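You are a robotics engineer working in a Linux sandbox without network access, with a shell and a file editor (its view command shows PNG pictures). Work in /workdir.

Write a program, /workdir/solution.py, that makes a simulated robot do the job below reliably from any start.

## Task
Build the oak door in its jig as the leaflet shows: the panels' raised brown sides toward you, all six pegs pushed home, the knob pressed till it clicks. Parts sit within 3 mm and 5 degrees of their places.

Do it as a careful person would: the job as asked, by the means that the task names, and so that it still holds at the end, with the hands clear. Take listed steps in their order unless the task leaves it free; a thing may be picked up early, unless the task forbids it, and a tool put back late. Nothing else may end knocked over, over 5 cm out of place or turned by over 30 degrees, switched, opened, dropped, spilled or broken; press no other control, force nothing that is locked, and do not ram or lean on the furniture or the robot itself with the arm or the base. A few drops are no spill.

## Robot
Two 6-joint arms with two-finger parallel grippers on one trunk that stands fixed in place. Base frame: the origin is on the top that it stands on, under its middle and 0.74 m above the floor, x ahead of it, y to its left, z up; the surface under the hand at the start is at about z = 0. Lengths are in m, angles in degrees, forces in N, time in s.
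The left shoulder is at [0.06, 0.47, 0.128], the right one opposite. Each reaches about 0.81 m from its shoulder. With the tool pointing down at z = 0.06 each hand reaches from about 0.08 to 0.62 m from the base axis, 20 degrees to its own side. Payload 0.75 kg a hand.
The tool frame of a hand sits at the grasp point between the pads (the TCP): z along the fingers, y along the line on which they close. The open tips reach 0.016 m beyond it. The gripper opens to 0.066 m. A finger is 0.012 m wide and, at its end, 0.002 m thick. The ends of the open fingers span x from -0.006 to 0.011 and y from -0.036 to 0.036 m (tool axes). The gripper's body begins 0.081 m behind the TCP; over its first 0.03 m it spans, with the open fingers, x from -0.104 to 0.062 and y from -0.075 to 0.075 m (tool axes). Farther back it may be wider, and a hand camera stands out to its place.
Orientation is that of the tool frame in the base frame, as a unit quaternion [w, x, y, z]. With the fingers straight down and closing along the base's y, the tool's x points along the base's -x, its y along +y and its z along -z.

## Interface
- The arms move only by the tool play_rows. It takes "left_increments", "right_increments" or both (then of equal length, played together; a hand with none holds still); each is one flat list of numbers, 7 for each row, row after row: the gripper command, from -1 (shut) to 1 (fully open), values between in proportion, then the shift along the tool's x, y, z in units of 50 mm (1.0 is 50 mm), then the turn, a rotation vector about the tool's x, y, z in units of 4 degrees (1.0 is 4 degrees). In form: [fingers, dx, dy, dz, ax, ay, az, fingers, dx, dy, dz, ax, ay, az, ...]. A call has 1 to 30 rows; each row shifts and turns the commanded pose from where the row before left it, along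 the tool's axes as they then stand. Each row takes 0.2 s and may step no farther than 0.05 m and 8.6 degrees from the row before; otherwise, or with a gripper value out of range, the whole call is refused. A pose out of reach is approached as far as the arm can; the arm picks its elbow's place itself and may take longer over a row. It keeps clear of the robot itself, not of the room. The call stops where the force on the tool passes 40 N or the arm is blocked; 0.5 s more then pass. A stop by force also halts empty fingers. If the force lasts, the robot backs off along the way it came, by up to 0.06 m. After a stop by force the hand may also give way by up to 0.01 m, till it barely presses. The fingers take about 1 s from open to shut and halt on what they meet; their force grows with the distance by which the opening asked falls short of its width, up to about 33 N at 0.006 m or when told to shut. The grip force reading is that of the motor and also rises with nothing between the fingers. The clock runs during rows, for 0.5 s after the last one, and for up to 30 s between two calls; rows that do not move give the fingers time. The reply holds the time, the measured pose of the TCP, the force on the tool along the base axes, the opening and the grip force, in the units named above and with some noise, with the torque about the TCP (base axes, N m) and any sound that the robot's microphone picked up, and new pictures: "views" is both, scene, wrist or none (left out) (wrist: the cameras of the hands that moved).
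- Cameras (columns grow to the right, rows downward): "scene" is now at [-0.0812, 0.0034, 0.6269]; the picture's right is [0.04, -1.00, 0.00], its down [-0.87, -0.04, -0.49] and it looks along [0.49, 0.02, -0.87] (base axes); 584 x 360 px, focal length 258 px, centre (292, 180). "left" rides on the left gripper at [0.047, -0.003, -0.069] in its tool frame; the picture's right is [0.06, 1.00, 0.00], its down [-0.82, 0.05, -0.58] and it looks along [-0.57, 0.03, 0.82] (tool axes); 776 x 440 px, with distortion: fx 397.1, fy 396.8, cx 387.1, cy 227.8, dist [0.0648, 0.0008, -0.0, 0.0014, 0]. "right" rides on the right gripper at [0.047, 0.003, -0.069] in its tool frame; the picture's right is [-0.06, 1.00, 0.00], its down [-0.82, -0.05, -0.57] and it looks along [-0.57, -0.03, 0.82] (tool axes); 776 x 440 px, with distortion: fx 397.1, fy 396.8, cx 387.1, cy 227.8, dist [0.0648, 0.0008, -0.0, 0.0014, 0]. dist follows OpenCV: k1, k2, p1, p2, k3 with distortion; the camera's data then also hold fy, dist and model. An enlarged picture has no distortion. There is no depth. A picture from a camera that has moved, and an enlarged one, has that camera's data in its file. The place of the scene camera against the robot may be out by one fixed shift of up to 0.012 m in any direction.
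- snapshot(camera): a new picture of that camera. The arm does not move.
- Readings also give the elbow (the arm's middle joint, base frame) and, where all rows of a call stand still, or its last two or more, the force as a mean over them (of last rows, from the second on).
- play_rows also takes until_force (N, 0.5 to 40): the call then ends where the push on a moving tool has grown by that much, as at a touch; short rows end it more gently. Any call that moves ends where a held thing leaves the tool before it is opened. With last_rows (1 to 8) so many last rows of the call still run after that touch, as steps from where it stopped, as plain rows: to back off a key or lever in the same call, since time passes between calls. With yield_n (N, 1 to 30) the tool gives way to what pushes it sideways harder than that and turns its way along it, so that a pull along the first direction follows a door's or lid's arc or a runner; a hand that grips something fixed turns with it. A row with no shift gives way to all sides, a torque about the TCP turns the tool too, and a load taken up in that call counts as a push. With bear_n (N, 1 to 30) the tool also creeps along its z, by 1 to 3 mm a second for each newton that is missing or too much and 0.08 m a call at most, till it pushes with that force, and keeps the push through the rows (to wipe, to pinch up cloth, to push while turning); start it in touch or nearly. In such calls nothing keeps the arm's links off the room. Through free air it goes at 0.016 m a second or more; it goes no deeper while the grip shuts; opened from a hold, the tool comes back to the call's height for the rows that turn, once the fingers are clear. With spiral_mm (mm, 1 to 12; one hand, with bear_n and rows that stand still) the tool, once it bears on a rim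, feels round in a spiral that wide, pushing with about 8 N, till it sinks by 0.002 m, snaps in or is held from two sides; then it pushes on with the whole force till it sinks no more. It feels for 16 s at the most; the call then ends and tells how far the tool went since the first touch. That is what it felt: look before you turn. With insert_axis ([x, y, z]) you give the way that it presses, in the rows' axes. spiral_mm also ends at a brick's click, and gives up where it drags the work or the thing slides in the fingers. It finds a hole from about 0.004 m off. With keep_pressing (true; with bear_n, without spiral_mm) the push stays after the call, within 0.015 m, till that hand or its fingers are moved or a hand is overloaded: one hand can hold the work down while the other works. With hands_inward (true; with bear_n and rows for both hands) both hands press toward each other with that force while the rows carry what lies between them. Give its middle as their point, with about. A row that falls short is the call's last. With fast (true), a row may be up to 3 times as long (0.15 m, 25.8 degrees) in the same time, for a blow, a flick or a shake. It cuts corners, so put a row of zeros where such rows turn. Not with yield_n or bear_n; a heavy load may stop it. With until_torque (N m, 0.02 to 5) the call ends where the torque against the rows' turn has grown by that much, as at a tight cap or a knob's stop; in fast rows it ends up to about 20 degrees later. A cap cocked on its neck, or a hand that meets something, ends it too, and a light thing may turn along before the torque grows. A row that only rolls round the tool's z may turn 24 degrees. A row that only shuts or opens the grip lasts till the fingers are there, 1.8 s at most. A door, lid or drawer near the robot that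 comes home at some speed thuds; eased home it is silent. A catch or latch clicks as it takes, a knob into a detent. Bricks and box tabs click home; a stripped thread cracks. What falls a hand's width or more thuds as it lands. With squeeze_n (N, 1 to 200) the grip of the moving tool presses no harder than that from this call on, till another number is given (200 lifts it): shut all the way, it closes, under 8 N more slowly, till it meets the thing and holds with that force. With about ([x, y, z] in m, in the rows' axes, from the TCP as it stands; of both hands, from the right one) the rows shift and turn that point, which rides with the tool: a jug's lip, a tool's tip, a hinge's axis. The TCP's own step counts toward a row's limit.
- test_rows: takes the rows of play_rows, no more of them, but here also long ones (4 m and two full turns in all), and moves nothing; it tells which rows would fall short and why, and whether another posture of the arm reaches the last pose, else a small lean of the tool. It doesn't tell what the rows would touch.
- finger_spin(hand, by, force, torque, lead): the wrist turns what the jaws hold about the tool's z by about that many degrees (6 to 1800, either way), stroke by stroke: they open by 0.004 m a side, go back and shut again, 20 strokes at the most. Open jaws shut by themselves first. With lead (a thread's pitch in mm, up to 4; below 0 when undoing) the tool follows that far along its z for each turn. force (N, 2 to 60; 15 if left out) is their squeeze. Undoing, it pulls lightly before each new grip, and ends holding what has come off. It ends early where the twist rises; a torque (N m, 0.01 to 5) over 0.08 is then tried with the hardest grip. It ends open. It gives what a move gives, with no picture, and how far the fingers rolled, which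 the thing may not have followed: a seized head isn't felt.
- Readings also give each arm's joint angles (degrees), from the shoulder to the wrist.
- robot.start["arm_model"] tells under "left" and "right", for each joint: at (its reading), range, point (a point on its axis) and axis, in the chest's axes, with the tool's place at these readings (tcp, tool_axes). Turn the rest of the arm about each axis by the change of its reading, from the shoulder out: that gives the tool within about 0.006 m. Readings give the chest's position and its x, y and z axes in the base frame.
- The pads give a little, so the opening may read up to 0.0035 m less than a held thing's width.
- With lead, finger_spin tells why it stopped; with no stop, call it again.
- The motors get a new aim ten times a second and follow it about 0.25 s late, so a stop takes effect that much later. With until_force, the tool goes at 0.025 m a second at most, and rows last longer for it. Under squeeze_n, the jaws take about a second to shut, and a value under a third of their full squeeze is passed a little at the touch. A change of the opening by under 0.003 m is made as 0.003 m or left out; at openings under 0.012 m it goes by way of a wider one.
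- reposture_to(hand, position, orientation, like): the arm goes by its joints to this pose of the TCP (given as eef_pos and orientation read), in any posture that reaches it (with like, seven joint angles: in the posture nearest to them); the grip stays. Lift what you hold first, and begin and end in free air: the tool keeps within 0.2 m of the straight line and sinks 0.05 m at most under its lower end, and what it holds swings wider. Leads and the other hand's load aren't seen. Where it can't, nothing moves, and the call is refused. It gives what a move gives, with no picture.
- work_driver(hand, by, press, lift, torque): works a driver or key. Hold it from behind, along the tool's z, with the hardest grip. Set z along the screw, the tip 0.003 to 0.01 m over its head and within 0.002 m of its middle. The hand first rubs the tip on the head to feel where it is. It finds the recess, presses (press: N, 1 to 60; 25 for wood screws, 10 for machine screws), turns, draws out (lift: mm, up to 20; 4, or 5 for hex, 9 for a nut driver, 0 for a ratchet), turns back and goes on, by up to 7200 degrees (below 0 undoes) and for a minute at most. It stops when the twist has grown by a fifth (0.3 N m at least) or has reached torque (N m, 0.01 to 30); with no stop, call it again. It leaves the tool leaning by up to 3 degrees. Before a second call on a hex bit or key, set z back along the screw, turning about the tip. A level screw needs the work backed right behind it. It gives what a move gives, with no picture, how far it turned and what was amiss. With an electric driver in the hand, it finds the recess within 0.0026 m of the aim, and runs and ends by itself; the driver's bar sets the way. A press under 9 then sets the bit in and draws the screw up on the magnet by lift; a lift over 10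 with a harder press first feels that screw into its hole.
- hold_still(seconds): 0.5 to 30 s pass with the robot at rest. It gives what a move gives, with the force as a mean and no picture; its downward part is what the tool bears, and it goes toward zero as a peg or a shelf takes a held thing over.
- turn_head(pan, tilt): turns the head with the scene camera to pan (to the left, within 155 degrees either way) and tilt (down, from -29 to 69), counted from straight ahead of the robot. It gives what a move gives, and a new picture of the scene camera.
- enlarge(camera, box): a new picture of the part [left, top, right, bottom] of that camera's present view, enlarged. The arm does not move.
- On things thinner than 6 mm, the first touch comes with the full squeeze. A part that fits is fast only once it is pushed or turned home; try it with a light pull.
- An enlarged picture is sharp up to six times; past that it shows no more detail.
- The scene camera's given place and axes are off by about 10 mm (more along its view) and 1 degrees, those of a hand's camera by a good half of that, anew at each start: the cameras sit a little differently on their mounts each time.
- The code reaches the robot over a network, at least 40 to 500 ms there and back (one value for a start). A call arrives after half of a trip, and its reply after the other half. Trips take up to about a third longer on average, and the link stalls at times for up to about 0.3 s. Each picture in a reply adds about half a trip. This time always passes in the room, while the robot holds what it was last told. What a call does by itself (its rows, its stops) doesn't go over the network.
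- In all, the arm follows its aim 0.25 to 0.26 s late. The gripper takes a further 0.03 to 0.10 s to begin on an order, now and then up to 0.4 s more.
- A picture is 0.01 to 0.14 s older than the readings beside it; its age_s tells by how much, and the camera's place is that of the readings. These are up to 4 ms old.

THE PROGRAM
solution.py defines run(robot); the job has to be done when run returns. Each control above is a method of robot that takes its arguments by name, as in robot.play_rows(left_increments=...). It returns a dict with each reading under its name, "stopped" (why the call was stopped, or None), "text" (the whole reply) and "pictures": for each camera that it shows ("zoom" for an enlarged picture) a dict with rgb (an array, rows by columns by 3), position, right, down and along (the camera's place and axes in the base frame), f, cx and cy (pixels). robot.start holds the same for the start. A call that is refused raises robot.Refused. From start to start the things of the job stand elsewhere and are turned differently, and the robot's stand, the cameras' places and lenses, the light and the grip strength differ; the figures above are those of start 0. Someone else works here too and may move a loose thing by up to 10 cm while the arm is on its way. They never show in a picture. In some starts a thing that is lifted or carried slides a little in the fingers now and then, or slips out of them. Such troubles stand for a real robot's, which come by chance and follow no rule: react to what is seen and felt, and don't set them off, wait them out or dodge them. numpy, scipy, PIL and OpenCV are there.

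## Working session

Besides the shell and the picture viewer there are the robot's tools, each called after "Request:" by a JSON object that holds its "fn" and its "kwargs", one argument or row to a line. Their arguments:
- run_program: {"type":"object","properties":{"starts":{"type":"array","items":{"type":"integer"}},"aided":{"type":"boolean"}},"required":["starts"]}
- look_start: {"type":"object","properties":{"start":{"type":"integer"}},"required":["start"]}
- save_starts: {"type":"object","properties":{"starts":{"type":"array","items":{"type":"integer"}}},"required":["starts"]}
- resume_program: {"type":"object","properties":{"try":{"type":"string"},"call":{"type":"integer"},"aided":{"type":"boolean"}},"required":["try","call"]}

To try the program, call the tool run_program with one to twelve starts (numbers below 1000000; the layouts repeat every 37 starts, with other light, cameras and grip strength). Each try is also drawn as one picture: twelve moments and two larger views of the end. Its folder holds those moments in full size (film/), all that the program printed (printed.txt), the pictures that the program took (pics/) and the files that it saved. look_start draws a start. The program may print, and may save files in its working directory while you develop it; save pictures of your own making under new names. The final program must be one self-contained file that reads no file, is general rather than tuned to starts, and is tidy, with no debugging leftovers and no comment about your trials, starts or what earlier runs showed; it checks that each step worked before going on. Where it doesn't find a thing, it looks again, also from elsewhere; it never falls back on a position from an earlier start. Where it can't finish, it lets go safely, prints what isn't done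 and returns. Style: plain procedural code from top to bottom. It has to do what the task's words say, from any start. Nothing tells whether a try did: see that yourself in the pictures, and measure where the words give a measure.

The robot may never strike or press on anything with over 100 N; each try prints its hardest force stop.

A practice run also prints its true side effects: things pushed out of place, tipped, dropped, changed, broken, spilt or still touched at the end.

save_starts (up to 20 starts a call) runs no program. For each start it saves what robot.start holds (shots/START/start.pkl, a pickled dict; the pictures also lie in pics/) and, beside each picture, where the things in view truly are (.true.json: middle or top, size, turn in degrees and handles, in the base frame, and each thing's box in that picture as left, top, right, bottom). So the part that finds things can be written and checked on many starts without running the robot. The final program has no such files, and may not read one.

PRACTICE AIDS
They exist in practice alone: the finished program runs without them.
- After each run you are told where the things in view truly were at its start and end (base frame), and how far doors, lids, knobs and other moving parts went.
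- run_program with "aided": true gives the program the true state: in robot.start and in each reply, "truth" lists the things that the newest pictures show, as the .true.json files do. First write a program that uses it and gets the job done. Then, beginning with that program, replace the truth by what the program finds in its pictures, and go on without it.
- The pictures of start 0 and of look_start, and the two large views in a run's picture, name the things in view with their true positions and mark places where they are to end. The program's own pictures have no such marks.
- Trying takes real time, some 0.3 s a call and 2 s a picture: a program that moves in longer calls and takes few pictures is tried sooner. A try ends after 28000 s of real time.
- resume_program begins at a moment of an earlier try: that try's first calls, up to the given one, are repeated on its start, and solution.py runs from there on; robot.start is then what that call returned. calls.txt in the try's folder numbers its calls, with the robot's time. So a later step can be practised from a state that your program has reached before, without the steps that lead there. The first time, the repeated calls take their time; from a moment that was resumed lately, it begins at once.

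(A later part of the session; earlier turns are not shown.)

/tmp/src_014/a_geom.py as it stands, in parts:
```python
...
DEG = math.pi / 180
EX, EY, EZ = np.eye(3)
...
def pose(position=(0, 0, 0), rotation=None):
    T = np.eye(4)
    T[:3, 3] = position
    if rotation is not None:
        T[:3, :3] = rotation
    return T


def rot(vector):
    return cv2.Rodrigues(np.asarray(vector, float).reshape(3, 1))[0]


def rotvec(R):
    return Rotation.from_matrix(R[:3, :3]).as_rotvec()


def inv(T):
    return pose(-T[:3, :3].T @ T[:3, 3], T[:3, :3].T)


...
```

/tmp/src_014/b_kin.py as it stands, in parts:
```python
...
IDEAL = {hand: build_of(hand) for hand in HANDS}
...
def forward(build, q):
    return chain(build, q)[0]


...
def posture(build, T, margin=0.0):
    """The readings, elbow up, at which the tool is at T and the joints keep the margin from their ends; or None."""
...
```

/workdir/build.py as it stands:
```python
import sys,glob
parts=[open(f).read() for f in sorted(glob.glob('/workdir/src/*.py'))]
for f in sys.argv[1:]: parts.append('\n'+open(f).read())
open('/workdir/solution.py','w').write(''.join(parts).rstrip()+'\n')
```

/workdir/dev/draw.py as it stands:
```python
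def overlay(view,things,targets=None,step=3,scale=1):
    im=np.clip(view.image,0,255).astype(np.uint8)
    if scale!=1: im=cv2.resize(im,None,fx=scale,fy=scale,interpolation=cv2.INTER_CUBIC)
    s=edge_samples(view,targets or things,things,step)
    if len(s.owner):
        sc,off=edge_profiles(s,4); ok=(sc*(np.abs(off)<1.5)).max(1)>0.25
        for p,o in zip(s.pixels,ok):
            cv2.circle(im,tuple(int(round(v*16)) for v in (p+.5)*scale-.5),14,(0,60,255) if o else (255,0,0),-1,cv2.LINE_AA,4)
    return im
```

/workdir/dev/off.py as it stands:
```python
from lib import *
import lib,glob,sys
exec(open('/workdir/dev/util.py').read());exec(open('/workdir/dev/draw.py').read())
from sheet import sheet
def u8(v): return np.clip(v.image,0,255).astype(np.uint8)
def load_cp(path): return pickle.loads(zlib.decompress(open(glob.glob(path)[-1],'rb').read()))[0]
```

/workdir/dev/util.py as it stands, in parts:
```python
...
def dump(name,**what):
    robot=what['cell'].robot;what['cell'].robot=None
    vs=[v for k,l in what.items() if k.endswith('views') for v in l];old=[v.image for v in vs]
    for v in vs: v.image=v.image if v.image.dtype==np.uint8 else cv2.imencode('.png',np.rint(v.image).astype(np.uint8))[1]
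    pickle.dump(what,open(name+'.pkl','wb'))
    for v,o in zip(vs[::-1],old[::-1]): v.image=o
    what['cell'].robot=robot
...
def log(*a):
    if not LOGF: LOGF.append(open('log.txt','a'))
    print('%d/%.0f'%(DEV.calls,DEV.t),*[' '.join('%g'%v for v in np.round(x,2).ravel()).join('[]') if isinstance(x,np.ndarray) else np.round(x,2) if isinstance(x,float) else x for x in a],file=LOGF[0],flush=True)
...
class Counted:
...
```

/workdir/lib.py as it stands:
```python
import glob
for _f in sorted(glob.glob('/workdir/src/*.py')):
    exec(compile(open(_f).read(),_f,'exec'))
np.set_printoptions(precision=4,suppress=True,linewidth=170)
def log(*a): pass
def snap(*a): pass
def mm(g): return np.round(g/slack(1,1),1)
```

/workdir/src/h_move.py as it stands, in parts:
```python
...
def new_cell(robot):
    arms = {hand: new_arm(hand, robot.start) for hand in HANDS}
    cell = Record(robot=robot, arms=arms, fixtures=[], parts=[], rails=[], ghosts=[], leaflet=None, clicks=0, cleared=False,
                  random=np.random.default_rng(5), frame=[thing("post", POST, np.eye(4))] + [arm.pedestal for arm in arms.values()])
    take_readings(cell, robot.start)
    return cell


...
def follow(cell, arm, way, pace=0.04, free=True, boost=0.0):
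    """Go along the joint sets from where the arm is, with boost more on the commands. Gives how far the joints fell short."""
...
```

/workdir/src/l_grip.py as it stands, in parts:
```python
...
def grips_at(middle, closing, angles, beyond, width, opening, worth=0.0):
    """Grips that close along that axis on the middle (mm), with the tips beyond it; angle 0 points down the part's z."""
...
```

```bash
cd /workdir; cat src/a_geom.py src/b_kin.py src/c_shapes.py src/d_kit.py src/f_body.py; cat dev/exp2.py dev/exp1.py dev/resume.py
```

```text
import itertools
import math
from types import SimpleNamespace as Record

import cv2
import numpy as np
from scipy.spatial import ConvexHull
from scipy.spatial.transform import Rotation

MM = 0.001
DEG = math.pi / 180
EX, EY, EZ = np.eye(3)


# ---------------------------------------------------------------- poses (4 x 4 matrices)

def pose(position=(0, 0, 0), rotation=None):
    T = np.eye(4)
    T[:3, 3] = position
    if rotation is not None:
        T[:3, :3] = rotation
    return T


def rot(vector):
    return cv2.Rodrigues(np.asarray(vector, float).reshape(3, 1))[0]


def rotvec(R):
    return Rotation.from_matrix(R[:3, :3]).as_rotvec()


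def inv(T):
    return pose(-T[:3, :3].T @ T[:3, 3], T[:3, :3].T)


def apply(T, points):
    return np.asarray(points, float) @ T[:3, :3].T + T[:3, 3]


def unit(v):
    v = np.asarray(v, float)
    return v / (np.linalg.norm(v, axis=-1, keepdims=True) + 1e-12)


def norm(v):
    return float(np.linalg.norm(v))


def frame(position, y, z):
    """The pose with this z axis and its y axis as near to y as can be."""
    z = unit(z)
    x = unit(np.cross(y, z))
    return pose(position, np.column_stack([x, np.cross(z, x), z]))


def shifted(T, shift):
    return pose(T[:3, 3] + shift, T[:3, :3])


def nudged(T, step):
    """T shifted by step[:3] and turned about its own origin by step[3:], in outer axes."""
    return pose(T[:3, 3] + step[:3], rot(step[3:]) @ T[:3, :3])


def gap(A, B):
    """The step for which nudged(A, step) is B."""
    return np.r_[B[:3, 3] - A[:3, 3], rotvec(B[:3, :3] @ A[:3, :3].T)]


def turned_about(T, point, vector):
    R = rot(vector)
    return pose(point + R @ (T[:3, 3] - point), R @ T[:3, :3])


# ---------------------------------------------------------------- arm kinematics
# Joints: waist, shoulder, elbow, forearm roll, wrist pitch, wrist roll (radians, signs as on the right arm).

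HANDS = ("left", "right")
OTHER = {"left": "right", "right": "left"}
SHOULDER = {"left": np.array([0.06, 0.47, 0.128]), "right": np.array([0.06, -0.47, 0.128])}
MIRROR = {"left": np.array([-1, 1, 1, -1, 1, -1]), "right": np.ones(6)}
UPPER_ARM, UPPER_BEND = math.hypot(0.3, 0.05955), math.atan2(0.05955, 0.3)
FOREARM, HAND_LENGTH = 0.3, 0.1998
JOINT_LOW = np.array([-140, -75, 20, -172, 11, -172]) * DEG
JOINT_HIGH = np.array([140, 68, 165, 172, 123, 172]) * DEG


def rot_y(a):
    c, s = math.cos(a), math.sin(a)
    return np.array([[c, 0, s], [0, 1, 0], [-s, 0, c]])


def rot_z(a):
    c, s = math.cos(a), math.sin(a)
    return np.array([[c, -s, 0], [s, c, 0], [0, 0, 1]])


def build_of(hand):
    """An arm as it is built: the pose of its shoulder, and what each joint truly has beyond its reading."""
    return Record(base=pose(SHOULDER[hand]), offset=np.zeros(6))


IDEAL = {hand: build_of(hand) for hand in HANDS}


def chain(build, q):
    """The tool pose, and a point on and the direction of each joint's axis."""
    q = q + build.offset
    shoulder, waist = build.base[:3, 3], build.base[:3, :3] @ rot_z(q[0])
    elbow = shoulder + waist @ rot_y(q[1] + UPPER_BEND)[:, 2] * UPPER_ARM
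    fore = waist @ rot_y(q[1] + q[2]) @ rot_z(q[3])
    wrist = elbow + fore[:, 2] * FOREARM
    tool = fore @ rot_y(q[4]) @ rot_z(q[5])
    points = np.array([shoulder, shoulder, elbow, wrist, wrist, wrist])
    axes = np.array([waist[:, 2], waist[:, 1], waist[:, 1], fore[:, 2], fore[:, 1], tool[:, 2]])
    return pose(wrist + tool[:, 2] * HAND_LENGTH, tool), points, axes


def forward(build, q):
    return chain(build, q)[0]


def joint_rates(build, q, point=None):
    """How the point (the tool's own if none is given) shifts, and the tool turns, with each joint."""
    T, points, axes = chain(build, q)
    return np.vstack([np.cross(axes, (T[:3, 3] if point is None else point) - points).T, axes.T])


def wrap(a):
    return (a + math.pi) % (2 * math.pi) - math.pi


def posture(build, T, margin=0.0):
    """The readings, elbow up, at which the tool is at T and the joints keep the margin from their ends; or None."""
    T = inv(build.base) @ T
    w = T[:3, 3] - T[:3, 2] * HAND_LENGTH
    span = norm(w)
    if not 0.05 < span < UPPER_ARM + FOREARM:
        return None
    lean = math.atan2(math.hypot(w[0], w[1]), w[2])
    upper = lean - math.acos((UPPER_ARM ** 2 + span ** 2 - FOREARM ** 2) / (2 * UPPER_ARM * span))
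    fore = lean + math.acos((FOREARM ** 2 + span ** 2 - UPPER_ARM ** 2) / (2 * FOREARM * span))
    waist, shoulder = math.atan2(w[1], w[0]), upper - UPPER_BEND
    M = (rot_z(waist) @ rot_y(fore)).T @ T[:3, :3]
    q = wrap(np.array([waist, shoulder, fore - shoulder, math.atan2(M[1, 2], M[0, 2]),
                       math.acos(min(1.0, max(-1.0, M[2, 2]))), math.atan2(M[2, 1], -M[2, 0])]) - build.offset)
    return q if joint_room(q) >= margin else None


def joint_room(q):
    return min((q - JOINT_LOW).min(), (JOINT_HIGH - q).min())


def weight_torques(build, q, load=0.0):
    """The torque of the arm's own weight, and of a load at the tool, about each joint."""
    T, points, axes = chain(build, q)
    torques = np.zeros(6)
    for last, middle, mass in ((2, (points[1] + points[2]) / 2, 0.8), (3, 0.6 * points[2] + 0.4 * points[3], 0.75),
                               (6, apply(T, (-0.012, 0, -0.125)), 0.85), (6, T[:3, 3], load)):
        lever = middle - points[:last]
        torques[:last] += 9.81 * mass * (lever[:, 0] * axes[:last, 1] - lever[:, 1] * axes[:last, 0])
    return torques


def read_pose(reply, hand):
    w, x, y, z = reply[hand + "_orientation"]
    return pose(reply[hand + "_eef_pos"], Rotation.from_quat([x, y, z, w]).as_matrix())


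def read_joints(reply, hand):
    """The joint readings, sharpened with the more finely read places of the tool and the elbow."""
    q = np.delete(np.array(reply[hand + "_joint angles"], float), 2) * DEG * MIRROR[hand]
    T, points, axes = chain(IDEAL[hand], q)
    elbow = np.zeros((3, 6))
    elbow[:, :2] = np.cross(axes[:2], points[2] - points[:2]).T
    weight = np.r_[[1 / 0.0001] * 3, [1 / 0.001] * 3, [1 / 0.0003] * 3, [1 / 0.0006] * 6]
    A = np.vstack([joint_rates(IDEAL[hand], q), elbow, np.eye(6)])
    b = np.r_[gap(T, read_pose(reply, hand)), np.array(reply[hand + "_elbow"]) - points[2], np.zeros(6)]
    return q + np.linalg.lstsq(A * weight[:, None], b * weight, rcond=None)[0]


# ---------------------------------------------------------------- shapes (given in mm, kept in m)
# A shape is a union of convex solids, with points sampled along their edges and round their holes.

TABLE, PINE, BOARD, OAK, BURL, WALNUT, BRASS, BLACK, HOLE, PAPER = range(10)
COLOUR = np.log([[104, 130, 104], [240, 208, 146], [205, 156, 96], [244, 216, 208], [206, 138, 100],
                 [104, 66, 48], [214, 146, 70], [42, 42, 42], [84, 62, 52], [250, 250, 245]])


def solid(corners, material):
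    corners = np.array(corners, float) * MM
    planes = []
    for plane in ConvexHull(corners).equations:
        if all(np.abs(plane - p).max() > 1e-6 for p in planes):
            planes.append(plane)
    planes = np.array(planes)
    middle = (corners.min(0) + corners.max(0)) / 2
    return Record(corners=corners, normals=planes[:, :3], offsets=-planes[:, 3], material=material,
                  middle=middle, radius=np.linalg.norm(corners - middle, axis=1).max())


def corners_of(*sides):
    return list(itertools.product(*sides))


def box(xs, ys, zs, material):
    return solid(corners_of(xs, ys, zs), material)


def about(middle, half):
    return middle - half, middle + half


def turned_solid(profile, material, sides=16):
    """A convex solid round the x axis, from pairs of x and radius."""
    angles = (np.arange(sides) + 0.5) * 2 * math.pi / sides
    grow = 1 + 0.5 * (1 - math.cos(math.pi / sides))
    return solid([(x, r * grow * math.cos(a), r * grow * math.sin(a)) for x, r in profile for a in angles], material)


def solid_edges(s):
    on = np.abs(s.corners @ s.normals.T - s.offsets) < 1e-6
    for i, j in itertools.combinations(range(len(s.normals)), 2):
        shared = s.corners[on[:, i] & on[:, j]]
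        if len(shared) >= 2:
            along = shared @ np.cross(s.normals[i], s.normals[j])
            if np.ptp(along) > 1e-7:
                yield shared[along.argmin()], shared[along.argmax()], s.normals[i], s.normals[j]


def spread(count):
    """For evenly spaced samples, how many spacings each stands for when the finer ones are left out."""
    index = np.arange(count) - count // 2
    return np.where(index == 0, 4 * count, index & -index)


def shape(solids, holes=()):
    """holes: (y, z, radius, x of the face), bored along x."""
    rows = []
    for s in solids:
        for a, b, first, second in solid_edges(s):
            count = max(1, int(norm(b - a) / MM))
            for t, worth in zip((np.arange(count) + 0.5) / count, spread(count)):
                rows.append(np.r_[a + t * (b - a), unit(b - a), first, second, worth * norm(b - a) / count, 0])
    for y, z, radius, x in holes:
        for angle, worth in zip(np.arange(32) * math.pi / 16, spread(32)):
            out = np.array([0, math.cos(angle), math.sin(angle)])
            rows.append(np.r_[(np.array([x, y, z]) + radius * out) * MM, np.cross(EX, out), np.sign(x) * EX, -out,
                              max(worth, 2) * radius * MM * math.pi / 8, 1])
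    rows = np.array(rows)
    corners = np.vstack([s.corners for s in solids])
    return Record(solids=solids, points=rows[:, :3], tangents=rows[:, 3:6], first=rows[:, 6:9], second=rows[:, 9:12],
                  spacing=rows[:, 12], is_hole=rows[:, 13] > 0, low=corners.min(0), high=corners.max(0))


# ---------------------------------------------------------------- the kit
# Fixtures are given in the jig's axes: origin on the table under its middle, x away from the robot, y along it.
# A part's axes are those that it has in the finished door, with the origin at its middle.

RAIL_PITCH = 157.5 * MM
BAYS = (-RAIL_PITCH / 2, RAIL_PITCH / 2)


def jig_block(xs, ys):
    top = corners_of((xs[0] + 3, xs[1] - 3), (ys[0] + 3, ys[1] - 3), [44])
    return solid(corners_of(xs, ys, (12, 39.5)) + top, PINE)


def jig_shape():
    solids = [box((-50, 50), (-210, 210), (0, 12), BOARD)]
    for side in (-1, 1):
        solids += [jig_block(about(22 * s, 12), about(79 * side, 30)) for s in (-1, 1)]
        solids.append(jig_block((-20, 20), about(192.5 * side, 12)))
    return shape(solids)


def peg_rack_shape():
    solids = [box((0, 109), (-87.5, 87.5), (0, 6), PINE)]
    solids += [box((x, x + 19), (-87.5, 87.5), (6, 44), PINE) for x in (0, 90)]
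    return shape(solids)


def stile_rack_shape():
    solids = [box((-12, 12), (-103, 103), (0, 6), PINE)]
    for y in (-115, 115):
        solids.append(box((-55, 55), about(y, 12), (0, 8), PINE))
        solids += [box(xs, about(y, 12), (8, 18), PINE) for xs in ((-55, -40), (-20, 20), (40, 55))]
    return shape(solids)


def stand_shape():
    solids = [box(xs, (-105, 105), (0, 34), PINE) for xs in ((-105, -89.2), (-80.8, -65))]
    solids += [box((-89.2, -80.8), ys, (0, 34), PINE) for ys in ((-105, -89.5), (-60.5, -14.5), (14.5, 60.5), (89.5, 105))]
    solids += [box(xs, (-30, 30), (0, 6), PINE) for xs in ((-65, -16), (16, 59))]
    for x in (0, 75):
        solids.append(box(about(x, 16), (-80, 80), (0, 9), PINE))
        for side in (-1, 1):
            solids.append(box(about(x, 16), (65.3 * side, 80 * side), (9, 50), PINE))
            solids.append(box(about(x + 10 * side, 6), (-57.5, 57.5), (9, 18), PINE))
            solids += [box(about(x + 10 * s, 6), (57.5 * side, 65.3 * side), (9, 50), PINE) for s in (-1, 1)]
    return shape(solids)


def stile_shape(up, knob_at=None):
    """up is 1 where the groove opens upward and -1 where it opens downward."""
    solids = [box(xs, (-180, 180), (-22.5, 22.5), OAK) for xs in ((-9.5, -3.8), (3.8, 9.5))]
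    solids.append(box((-3.8, 3.8), (-180, 180), (-22.5 * up, -7.5 * up), OAK))
    for side in (-1, 1):
        solids.append(box((-3.8, 3.8), (171.4 * side, 180 * side), (-7.5 * up, 22.5 * up), OAK))
        solids.append(box((-3.8, 3.8), (13.9 * side, 143.6 * side), (-7.5 * up, 13.5 * up), OAK))
    holes = [(y, 5.5 * up, 4.2) for y in (-157.5, 0, 157.5)] + ([] if knob_at is None else [(knob_at, 2.5, 4.2)])
    return shape(solids, [hole + (x,) for hole in holes for x in (-9.5, 9.5)])


def rail_shape(grooves):
    """grooves: the sides (-1, 1) along y that have one."""
    solids = [box(xs, (-22.5, 22.5), (-62.5, 62.5), OAK) for xs in ((-9.5, -3.8), (3.8, 9.5))]
    solids.append(box((-3.8, 3.8), [side * (13.5 if side in grooves else 22.5) for side in (-1, 1)], (-62.5, 62.5), OAK))
    for end in (-1, 1):
        solids.append(solid(corners_of((-3.5, 3.5), (-13.5, 13.5), (62.5 * end, 86.5 * end))
                            + corners_of((-1.9, 1.9), (-11.2, 11.2), [90.5 * end]), OAK))
    return shape(solids, [(0, z, 4.4, x) for z in (-79.5, 79.5) for x in (-3.5, 3.5)])


def panel_shape():
    return shape([solid(corners_of((-3.2, 3.2), (-64, 64), (-67.5, 67.5)) + corners_of((-2, 2), (-62.7, 62.7), (-70.5, 70.5)), BURL),
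                  solid(corners_of([-3.2], (-54.5, 54.5), (-61, 61)) + corners_of([-7.5], (-38.5, 38.5), (-45, 45)), BURL),
                  box((-9, -7.5), (-38.3, 38.3), (-44.8, 44.8), BURL), box((3.2, 5.1), (-54, 54), (-60.4, 60.4), OAK)])


def peg_shape():
    """The origin is where the head meets the shank."""
    return shape([turned_solid([(-18, 5.8), (-16.7, 7.1), (-15.5, 7.5), (0, 7.5)], WALNUT),
                  turned_solid([(0, 3.9), (20, 3.9), (24, 2)], WALNUT, 16)])


def knob_shape():
    head = [(-26, 3), (-25.4, 7.5), (-24.2, 10.8), (-22.6, 12.5), (-20.8, 13.1), (-14.8, 13.1), (-8.8, 7.3)]
    return shape([turned_solid(head, BRASS), turned_solid([(-8.8, 7.3), (-6, 7.3)], BRASS),
                  turned_solid([(-6, 7.3), (-1, 9), (0, 9)], BRASS), turned_solid([(0, 3.9), (11, 3.9)], BRASS)])


def leaflet_shape():
    """A tent of card, in slices so that boxes round them fit it closely."""
    def level(z):
        return corners_of(about(0, 96.5 - 95 * z / 265), (-210, 210), [z])
    return shape([solid(level(z) + level(z + 53), PAPER) for z in range(0, 265, 53)])


FIXTURES = {"jig": (jig_shape(), (0, 0, 0)), "peg rack": (peg_rack_shape(), (-0.075, 0.335, 0)),
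            "stile rack": (stile_rack_shape(), (0.13, 0.19, 0)), "stand": (stand_shape(), (0.01, -0.33, 0))}
PEG_HOMES = [(0.015, 0.2675 + 0.045 * i) for i in range(2)] + [(-0.075, 0.2675 + 0.045 * i) for i in range(4)]
PLAIN_STILE, KNOB_STILE = stile_shape(1), stile_shape(-1, -80)
RAILS = {grooves: rail_shape(grooves) for grooves in ((), (-1,), (1,), (-1, 1))}
PANEL, PEG, KNOB, LEAFLET = panel_shape(), peg_shape(), knob_shape(), leaflet_shape()


# ---------------------------------------------------------------- the robot's own shape, and clearance

OPEN = 0.066
FINGER_TIP, FINGER_ROOT = ((-1.6, 8.4), (-0.1, 1.5), 16.5), ((-22.8, 20), (5.8, 27.9), -42)


def finger_shapes(side):
    """The outer and the inner part of the finger on that side (-1, 1) of the tool's y."""
    (tip_x, tip_y, tip_z), (root_x, root_y, root_z) = FINGER_TIP, FINGER_ROOT
    root = corners_of(root_x, np.multiply(root_y, side), [root_z])
    return (shape([solid(corners_of(tip_x, np.multiply(tip_y, side), [tip_z]) + root, BLACK)]),
            shape([solid(root + corners_of((-29, 25), (7 * side, 31 * side), [-60]), BLACK)]))


FINGERS = {side: finger_shapes(side) for side in (-1, 1)}
PALM = shape([box((-29, 25), (-64, 64), (-81, -72), BLACK), box((-31, 33), (-74, 74), (-116, -81), BLACK),
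              box((-31, 33), (-24, 24), (-205, -116), BLACK), box((-104, -31), (-24, 24), (-140, -90), BLACK),
              box((36, 62), (-12, 12), (-92, -74), BLACK)])
LIMB = shape([box((-34, 34), (-34, 34), (-25, 325), BLACK)])
PEDESTAL = shape([turned_solid([(0, 104), (14, 104)], BLACK, 8), turned_solid([(14, 74), (85, 74), (165, 45)], BLACK, 8)])
POST = shape([box((-42, 42), (-42, 42), (0, 14), BLACK), box((-16, 16), (-16, 16), (14, 480), BLACK)])


def finger_balls():
    """Balls (x, y, z, radius in mm) that cover the finger on the side of +y."""
    (tip_x, tip_y, tip_z), (root_x, root_y, root_z) = FINGER_TIP, FINGER_ROOT
    balls = []
    for z in (15, 11, 7, 2, -4, -11, -19, -28, -38):
        t = (tip_z - z) / (tip_z - root_z)
        xs, ys = (np.array(a) + t * (np.array(b) - a) for a, b in ((tip_x, root_x), (tip_y, root_y)))
        r = (ys[1] - ys[0]) / 2
        balls += [(x, ys.mean(), z, r) for x in np.linspace(xs[0] + 0.7 * r, xs[1] - 0.7 * r, 4)]
    return np.array(balls + [(x, 18, z, 13) for x in (-18, -2, 14) for z in (-52, -70)]) * MM


FINGER_BALLS = finger_balls()
PALM_BALLS = np.array([(x, y, -99, 21) for x in (-16, 18) for y in np.linspace(-60, 60, 6)]
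                      + [(0, 0, z, 38) for z in (-130, -165, -200)]
                      + [(-45, 0, -118, 22), (-78, -8, -114, 28), (-78, 8, -114, 28), (50, 0, -72, 14), (38, 0, -82, 12)]) * MM


def boxes_of(things):
    """Every solid of the things as a box: turns, middles and half sizes."""
    turns, middles, halves = [np.eye(3)], [np.array([0, 0, -1.0])], [np.array([9, 9, 1.0])]
    for t in things:
        T = place(t)
        for s in t.shape.solids:
            turns.append(T[:3, :3])
            middles.append(apply(T, s.middle))
            halves.append(np.ptp(s.corners, axis=0) / 2)
    return Record(turns=np.array(turns), middles=np.array(middles), halves=np.array(halves))


def box_gaps(boxes, points, within=0.15):
    """Each point's distance from the nearest box (the table is one); distances above within are not exact."""
    low, high = points.min(0) - within, points.max(0) + within
    extent = np.einsum("bij,bj->bi", np.abs(boxes.turns), boxes.halves)
    near = np.all((boxes.middles + extent > low) & (boxes.middles - extent < high), axis=1)
    if not near.any():
        return np.full(len(points), within)
    outside = np.abs((points[None] - boxes.middles[near, None]) @ boxes.turns[near]) - boxes.halves[near, None]
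    deepest = np.maximum(np.maximum(outside[..., 0], outside[..., 1]), outside[..., 2])
    outside = np.maximum(outside, 0)
    return (np.sqrt(np.einsum("bpi,bpi->bp", outside, outside)) + np.minimum(deepest, 0)).min(0)


def hand_balls(opening):
    finger = FINGER_BALLS + (0, opening / 2, 0, 0)
    return np.vstack([finger, finger * (1, -1, 1, 1), PALM_BALLS])


def limb_balls(points):
    """Balls along the forearm and the outer part of the upper arm, from the points of chain()."""
    shoulder, elbow, wrist = points[1], points[2], points[3]
    along = np.array([0.0, 0.14, 0.28, 0.42, 0.56, 0.7, 0.85])[:, None]
    return np.vstack([np.column_stack([elbow + along * (wrist - elbow), [0.055, 0.05, 0.048, 0.046, 0.044, 0.04, 0.038]]),
                      np.column_stack([shoulder + along[4:] * (elbow - shoulder), [0.045] * 3])])


def surface_points(its_shape, spacing=0.008):
    """Points along a shape's edges."""
    points = its_shape.points[(its_shape.spacing >= spacing * 0.7) & ~its_shape.is_hole]
    points = np.vstack([points] + [s.corners for s in its_shape.solids])
    return points[np.unique(np.round(points / (0.7 * spacing)), axis=0, return_index=True)[1]]

def rows_along(arm,way):
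    aims=[arm.aim]+[forward(IDEAL[arm.hand],q) for q in way];rows=[]
    for a,b in zip(aims,aims[1:]):
        step=inv(a)@b;rows+=[1.0]+(step[:3,3]/0.05).tolist()+(rotvec(step)/(4*DEG)).tolist()
    return rows
def run(robot):
  try:
    robot=Counted(robot);cell=restore(robot,STATE);cell.ghosts=[]
    views=[]
    P=place(cell.panels[0])
    jobs=[('right',[apply(P,(0,s*0.06,0.066)) for s in (-1,1)],14,4.0),('left',[place(cell.pegs[0])[:3,3]-0.01*EX],5,4.0),('left',[place(cell.knob)[:3,3]-0.012*EX],4,3.0)]
    for hand,targets,n,zoom in jobs:
        arm=cell.arms[hand];space=space_for(cell,arm);qs=[]
        rnd=np.random.default_rng(1)
        for _ in range(20000):
            t=targets[rnd.integers(len(targets))];along=unit(rnd.normal(size=3)*(1,1,0.5)-0.4*EZ)
            if along[2]>0 or (hand=='left' and along[0]<-0.1): continue
            C=frame(t-along*rnd.uniform(0.15,0.19),rnd.normal(size=3),along)@pose(rotation=rot(EX*-12*DEG))
            q=posture(arm.build,C@inv(arm.camera.local),8*DEG)
            if q is not None and q[2]<128*DEG and clearance(space,q)>0.025: qs.append((q,t,along))
        chosen=[max(qs,key=lambda c:abs(c[2][1]))]
        while len(chosen)<n: chosen.append(max(qs,key=lambda c:min(norm(c[2]-d[2])+3*norm(c[1]-d[1]) for d in chosen)))
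        while chosen:
            q,t,along=chosen.pop(int(np.argmin([travel(c[0],arm.q) for c in chosen])))
            try: travel_to(cell,arm,q)
            except Setback as s: log(s);continue
            v=look(cell,arm);z=wrist_view(cell,arm,t,zoom);views+=[frozen(v),frozen(z)];log('view',hand,along)
        park(cell,arm)
    dump('geo',cell=cell,views=views)
    rnd=np.random.default_rng(0);R=[]
    for k in range(700):
        arm=cell.arms[HANDS[k%2]]
        while True:
            q=rnd.uniform([-110,-60,105,-150,12,-170],[110,45,165,150,122,170])*DEG
            T=forward(IDEAL[arm.hand],q)
            if T[2,3]>0.02 and T[2,2]<0.3 and T[0,3]>0.0: break
        q0=posture(IDEAL[arm.hand],arm.aim,-1)
        way=[q0+(q-q0)*(1-(1-(i+1)/24)**1.5) for i in range(24)]
        try: r=cell.robot.test_rows(**{arm.hand+'_increments':rows_along(arm,way)})
        except robot.Refused as e: r={'text':'REF '+str(e)}
        R.append((arm.hand,np.array(way),{k:v for k,v in r.items() if k!='pictures'}))
    pickle.dump(R,open('tests.pkl','wb'))
  except Exception: log(traceback.format_exc()[-900:])
_seat_part=seat_part
def seat_part(cell,part,seats):
    _seat_part(cell,part,seats);checkpoint(cell,part.name.replace(' ',''))
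_survey=survey
def survey(cell):
    if 'STATE' in globals():
        r=cell.robot;vars(cell).update(vars(restore(r,STATE)));log('restored')
    else: _survey(cell);checkpoint(cell,'start')
_recover=recover
def recover(cell):
    checkpoint(cell,'setback');_recover(cell)
_run=run
def run(robot):
    try: _run(Counted(robot));log('END')
    except Exception: log('CRASH',traceback.format_exc()[-900:])
import sys,glob,base64,subprocess
f=glob.glob(f'/workdir/runs/{sys.argv[1]}/cp_*_{sys.argv[2]}.bin')[0]
open('/tmp/state.py','w').write('STATE=%r\n'%base64.b64encode(open(f,'rb').read()).decode())
subprocess.run(['python3','/workdir/build.py','/workdir/dev/util.py','/tmp/state.py']+sys.argv[3:]);print(f)
```

```bash
cd /workdir; cat dev/util.py | head -60; sed -n 1,200p src/j_survey.py | sed -n 55,118p
```

```text
import pickle,traceback,time,zlib,base64
def dump(name,**what):
    robot=what['cell'].robot;what['cell'].robot=None
    vs=[v for k,l in what.items() if k.endswith('views') for v in l];old=[v.image for v in vs]
    for v in vs: v.image=v.image if v.image.dtype==np.uint8 else cv2.imencode('.png',np.rint(v.image).astype(np.uint8))[1]
    pickle.dump(what,open(name+'.pkl','wb'))
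    for v,o in zip(vs[::-1],old[::-1]): v.image=o
    what['cell'].robot=robot
def undump(path):
    w=pickle.load(open(path,'rb'))
    for k,l in w.items():
        if k.endswith('views'):
            for v in l:
                if v.image.dtype==np.uint8: v.image=cv2.imdecode(v.image,1).astype(np.float32)
    return w
LOGF=[];DEV=Record(calls=0,t=0,snaps=0,truth={},last=None)
def log(*a):
    if not LOGF: LOGF.append(open('log.txt','a'))
    print('%d/%.0f'%(DEV.calls,DEV.t),*[' '.join('%g'%v for v in np.round(x,2).ravel()).join('[]') if isinstance(x,np.ndarray) else np.round(x,2) if isinstance(x,float) else x for x in a],file=LOGF[0],flush=True)
def mm(g): return np.round(g/slack(1,1),1)
class Counted:
    def __init__(s,r): s.r=r;s.start=r.start;s.Refused=r.Refused
    def __getattr__(s,n):
        def f(**k):
            DEV.calls+=1;o=getattr(s.r,n)(**k);DEV.t=o.get('time',DEV.t);DEV.last=o
            for l in o.get('text','').splitlines():
                if 'sound' in l.lower() or 'hear' in l.lower(): log('   HEARD',l[:100])
            if o.get('stopped'): log('   STOP',o['stopped'])
            return o
        return f
def snap(views,cell):
    """overlay picture for the developer"""
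    ims=[]
    for view in views:
        im=np.clip(view.image,0,255).astype(np.uint8)
        s=edge_samples(view,cell.parts+cell.fixtures,scene_of(cell),5)
        if len(s.owner):
            sc,off=edge_profiles(s,4);ok=(sc*(np.abs(off)<1.5)).max(1)>0.25
            for p,o in zip(s.pixels,ok): cv2.circle(im,tuple(int(round(v*16)) for v in p),14,(0,60,255) if o else (255,0,0),-1,cv2.LINE_AA,4)
        cv2.putText(im,str(DEV.calls),(5,25),0,0.9,(255,255,0),2)
        ims.append(cv2.resize(im,(776,440)))
    for k,im in enumerate(ims): cv2.imwrite('snap%04d.jpg'%(DEV.calls-len(ims)+1+k),im[...,::-1],[1,88])
MOVES=[]
_play=play
def play(cell,arm,commands):
    q0=arm.q;_play(cell,arm,commands);r=DEV.last
    MOVES.append((DEV.calls,arm.hand,q0,arm.q,np.array(commands),np.r_[r[arm.hand+'_ft_force'],r[arm.hand+'_moment']],arm.load.mass if arm.load else 0,dict(arm.lead)))
def checkpoint(cell,name):
    pickle.dump(MOVES,open('moves.pkl','wb'))
    r=cell.robot;cell.robot=None;open('cp_%s_%d.bin'%(name,DEV.calls),'wb').write(zlib.compress(pickle.dumps((cell,{k:dict(p,rgb=np.zeros(p['rgb'].shape,np.uint8)) for k,p in r.start['pictures'].items()}))));cell.robot=r
def restore(robot,blob):
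    cell,pics=pickle.loads(zlib.decompress(base64.b64decode(blob)));cell.robot=robot;robot.start=dict(robot.start,pictures=pics);return cell
def find_leaflet(cell, overview, views):
    bright = np.clip((overview.image.min(2) - np.median(overview.image.min(2))) / 60, 0, 1)
    up, along = np.meshgrid(np.linspace(0.02, 0.6, 8), np.linspace(-0.2, 0.2, 21))
    inside = np.column_stack([-0.0965 + 0.095 * up.ravel(), along.ravel(), 0.265 * up.ravel()])
    outside = np.vstack([inside[up.ravel() < 0.2] * (1, 1, 0) - (0.03, 0, 0),
                         inside[along.ravel() > 0.16] + (0, 0.04, 0), inside[along.ravel() < -0.16] - (0, 0.04, 0)])
    T, _ = best_spot(overview, bright, inside, outside, np.arange(0.5, 0.8, 0.008), np.arange(-0.5, 0.5, 0.008),
                     np.arange(-12, 13, 3) * DEG)
    cell.leaflet = thing("leaflet", LEAFLET, T)
    return fit([overview] + views, [cell.leaflet], scene_of(cell), [(cell.leaflet, slack((8, 8, 0), (0, 0, 2)))], (20, 5))


def new_part(cell, kind, name, its_shape, mass, T):
    part = thing(name, its_shape, T)
    part.kind, part.mass, part.skin, part.steady, part.done = kind, mass, surface_points(its_shape), False, False
    part.grooves, part.lost, part.rest, part.seat, part.home = (), False, np.array(T), None, None
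    cell.parts.append(part)
    return part


def is_round(part):
    return part.kind in ("peg", "knob")


def fill_racks(cell):
    """Suppose each racked part in its rack; all are looked for before they are taken."""
    def at(x, y, z):
        return cell.kit.local @ pose((x, y, z))
    cell.lower = new_part(cell, "stile", "plain stile", PLAIN_STILE, 0.18, at(0.1, 0.19, 0.0305))
    cell.upper = new_part(cell, "stile", "knob stile", KNOB_STILE, 0.18, at(0.16, 0.19, 0.0305))
    cell.panels = [new_part(cell, "panel", "panel %d" % (i + 1), PANEL, 0.12, at(x, -0.33, 0.0795)) for i, x in enumerate((0.01, 0.085))]
    cell.pegs = [new_part(cell, "peg", "peg %d" % (i + 1), PEG, 0.004, at(x, y, 0.0297)) for i, (x, y) in enumerate(PEG_HOMES)]
    cell.knob = new_part(cell, "knob", "knob", KNOB, 0.01, at(0.015, 0.4025, 0.0297))


def look_round(cell, points, before, count, facing=None):
    """Hand pictures of a place from the sides that show most of its points and differ most from those seen before.

    With facing, they are close-ups of a face that is turned that way."""
    middle, views = points.mean(0), []
    ranges, room, lowest = ((0.24, 0.32), 0.05, 0.15) if facing is None else ((0.15, 0.3), 0.025, 0.07)
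    for arm in sorted(cell.arms.values(), key=lambda arm: norm(arm.build.base[:3, 3] - middle)):
        if arm.load is not None or len(views) == count:
            continue
        if other_arm(cell, arm).load is None:
            park(cell, other_arm(cell, arm))
        arm.grip, choices = 1.0, []
        for q in look_postures(arm, space_for(cell, arm, opening=OPEN), [middle], ranges, 62 * DEG, 90, room, len(before)):
            T = forward(arm.build, q)
            eye = (T @ arm.camera.local)[:3, 3]
            shown = np.mean(cast(eye, unit(points - eye), scene_of(cell))[0] > norm_rows(points - eye) - 0.005)
            shown *= 1 if facing is None else 2 * unit(eye - middle) @ facing
            if T[2, 3] > lowest and shown > (0.1 if facing is None else 0.35):
                choices.append((q, unit(eye - middle), shown))
        while choices and len(views) < count:
            seen = np.array([unit(place(v.camera)[:3, 3] - middle) for v in before + views])
            worth = [3 * shown + min(1.0, norm_rows(seen - side).min()) * 2 - 0.6 * travel(arm.q, q) for q, side, shown in choices]
            try:
                travel_to(cell, arm, choices.pop(int(np.argmax(worth)))[0])
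            except Setback:
                continue
            view = look(cell, arm)
            views.append(frozen(view if facing is None else wrist_view(cell, arm, middle, 2.0)))
    return views
```

```bash
cd /workdir; cat > dev/exp3.py <<'E'
def rows_of(aims):
    rows=[]
    for a,b in zip(aims,aims[1:]):
        step=inv(a)@b;rows+=[-0.2]+(step[:3,3]/0.05).tolist()+(rotvec(step)/(4*DEG)).tolist()
    return rows
def run(robot):
  try:
    robot=Counted(robot);cell=new_cell(robot);arm=cell.arms['left'];R=[]
    q0=np.array([0,-10,110,0,80,0])*DEG
    follow(cell,arm,[q0])
    q0=posture(IDEAL['left'],arm.aim,-1)
    for y in (0.38,0.42,0.465,0.51,0.55):
      for angle in (15,-1,-17,-41):
        for roll in (-45,-15,0,30):
          for g in grips_at((-10,0,0),1,[angle],3.5,15,30):
            Ts=[pose((x,y,0.0297),rot(EX*roll*DEG))@g.pose for x in np.arange(0.27,0.27-0.0045*21,-0.0045)]
            q=posture(IDEAL['left'],Ts[0],0)
            if q is None: continue
            aims=[arm.aim]+[forward(IDEAL['left'],q0+(q-q0)*(i+1)/9) for i in range(8)]+Ts
            try: r=cell.robot.test_rows(left_increments=rows_of(aims))['text']
            except robot.Refused as e: r='REF '+str(e)
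            R.append((y,angle,roll,np.array(Ts),r[:700]))
    pickle.dump(R,open('tests.pkl','wb'))
  except Exception: log(traceback.format_exc()[-900:])
E
python3 build.py dev/util.py dev/exp3.py; ./py 100 - <<'E'
from off import *
for angle in (15,-1,-41):
  for g in grips_at((-10,0,0),1,[angle],3.5,15,30): print(angle,np.round(g.pose[:3,2],2),np.round(g.pose[:3,0],2))
E
```

```text
15 [-0.26  0.   -0.97] [-0.97  0.    0.26]
15 [-0.26  0.   -0.97] [ 0.97  0.   -0.26]
-1 [ 0.02  0.   -1.  ] [-1.    0.   -0.02]
-1 [ 0.02  0.   -1.  ] [ 1.   -0.    0.02]
-41 [ 0.66  0.   -0.75] [-0.75  0.   -0.66]
-41 [ 0.66  0.   -0.75] [ 0.75 -0.    0.66]
```

Request:
{"fn": "run_program", "kwargs": {
  "starts": [24],
  "aided": true
}}

```text
start 24: the program ran to its end; ended at 39 s after 124 calls; force stops 0; side effects: none; picture: runs/017_start24/film.png
truly, at the start (base frame, m): plain door stile middle [0.45, 0.17, 0.031], turned -90.0 degrees; knob stile middle [0.51, 0.17, 0.031], turned -90.0 degrees; end rail middle [0.194, -0.085, 0.01], turned 23.0 degrees; double-grooved rail middle [0.187, -0.257, 0.01], turned -29.0 degrees; end rail middle [0.487, -0.264, 0.01], turned 44.0 degrees; raised door panel middle [0.358, -0.35, 0.08], turned -90.0 degrees; raised door panel middle [0.433, -0.35, 0.08], turned -90.0 degrees; walnut peg middle [0.277, 0.248, 0.03], turned -90.0 degrees; walnut peg middle [0.277, 0.292, 0.03], turned -90.0 degrees; walnut peg middle [0.277, 0.338, 0.03], turned -90.0 degrees; walnut peg middle [0.277, 0.383, 0.03], turned -90.0 degrees; walnut peg middle [0.367, 0.247, 0.03], turned -90.0 degrees; walnut peg middle [0.367, 0.293, 0.03], turned -90.0 degrees; door knob middle [0.356, 0.383, 0.029], turned -90.0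 degrees; door leaflet middle [0.68, -0.079, 0.133], turned -90.0 degrees
truly, at the end (base frame, m): plain door stile middle [0.45, 0.17, 0.031], turned -90.0 degrees; knob stile middle [0.51, 0.17, 0.031], turned -90.0 degrees; end rail middle [0.194, -0.085, 0.01], turned 23.0 degrees; double-grooved rail middle [0.187, -0.257, 0.01], turned -29.0 degrees; end rail middle [0.487, -0.264, 0.01], turned 44.0 degrees; raised door panel middle [0.358, -0.35, 0.08], turned -90.0 degrees; raised door panel middle [0.433, -0.35, 0.08], turned -90.0 degrees; walnut peg middle [0.277, 0.248, 0.03], turned -90.0 degrees; walnut peg middle [0.277, 0.292, 0.03], turned -90.0 degrees; walnut peg middle [0.277, 0.338, 0.03], turned -90.0 degrees; walnut peg middle [0.277, 0.383, 0.03], turned -90.0 degrees; walnut peg middle [0.367, 0.247, 0.03], turned -90.0 degrees; walnut peg middle [0.367, 0.293, 0.03], turned -90.0 degrees; door knob middle [0.356, 0.383, 0.029], turned -90.0 degrees; door leaflet middle [0.68, -0.079, 0.133], turned -90.0 degrees
```

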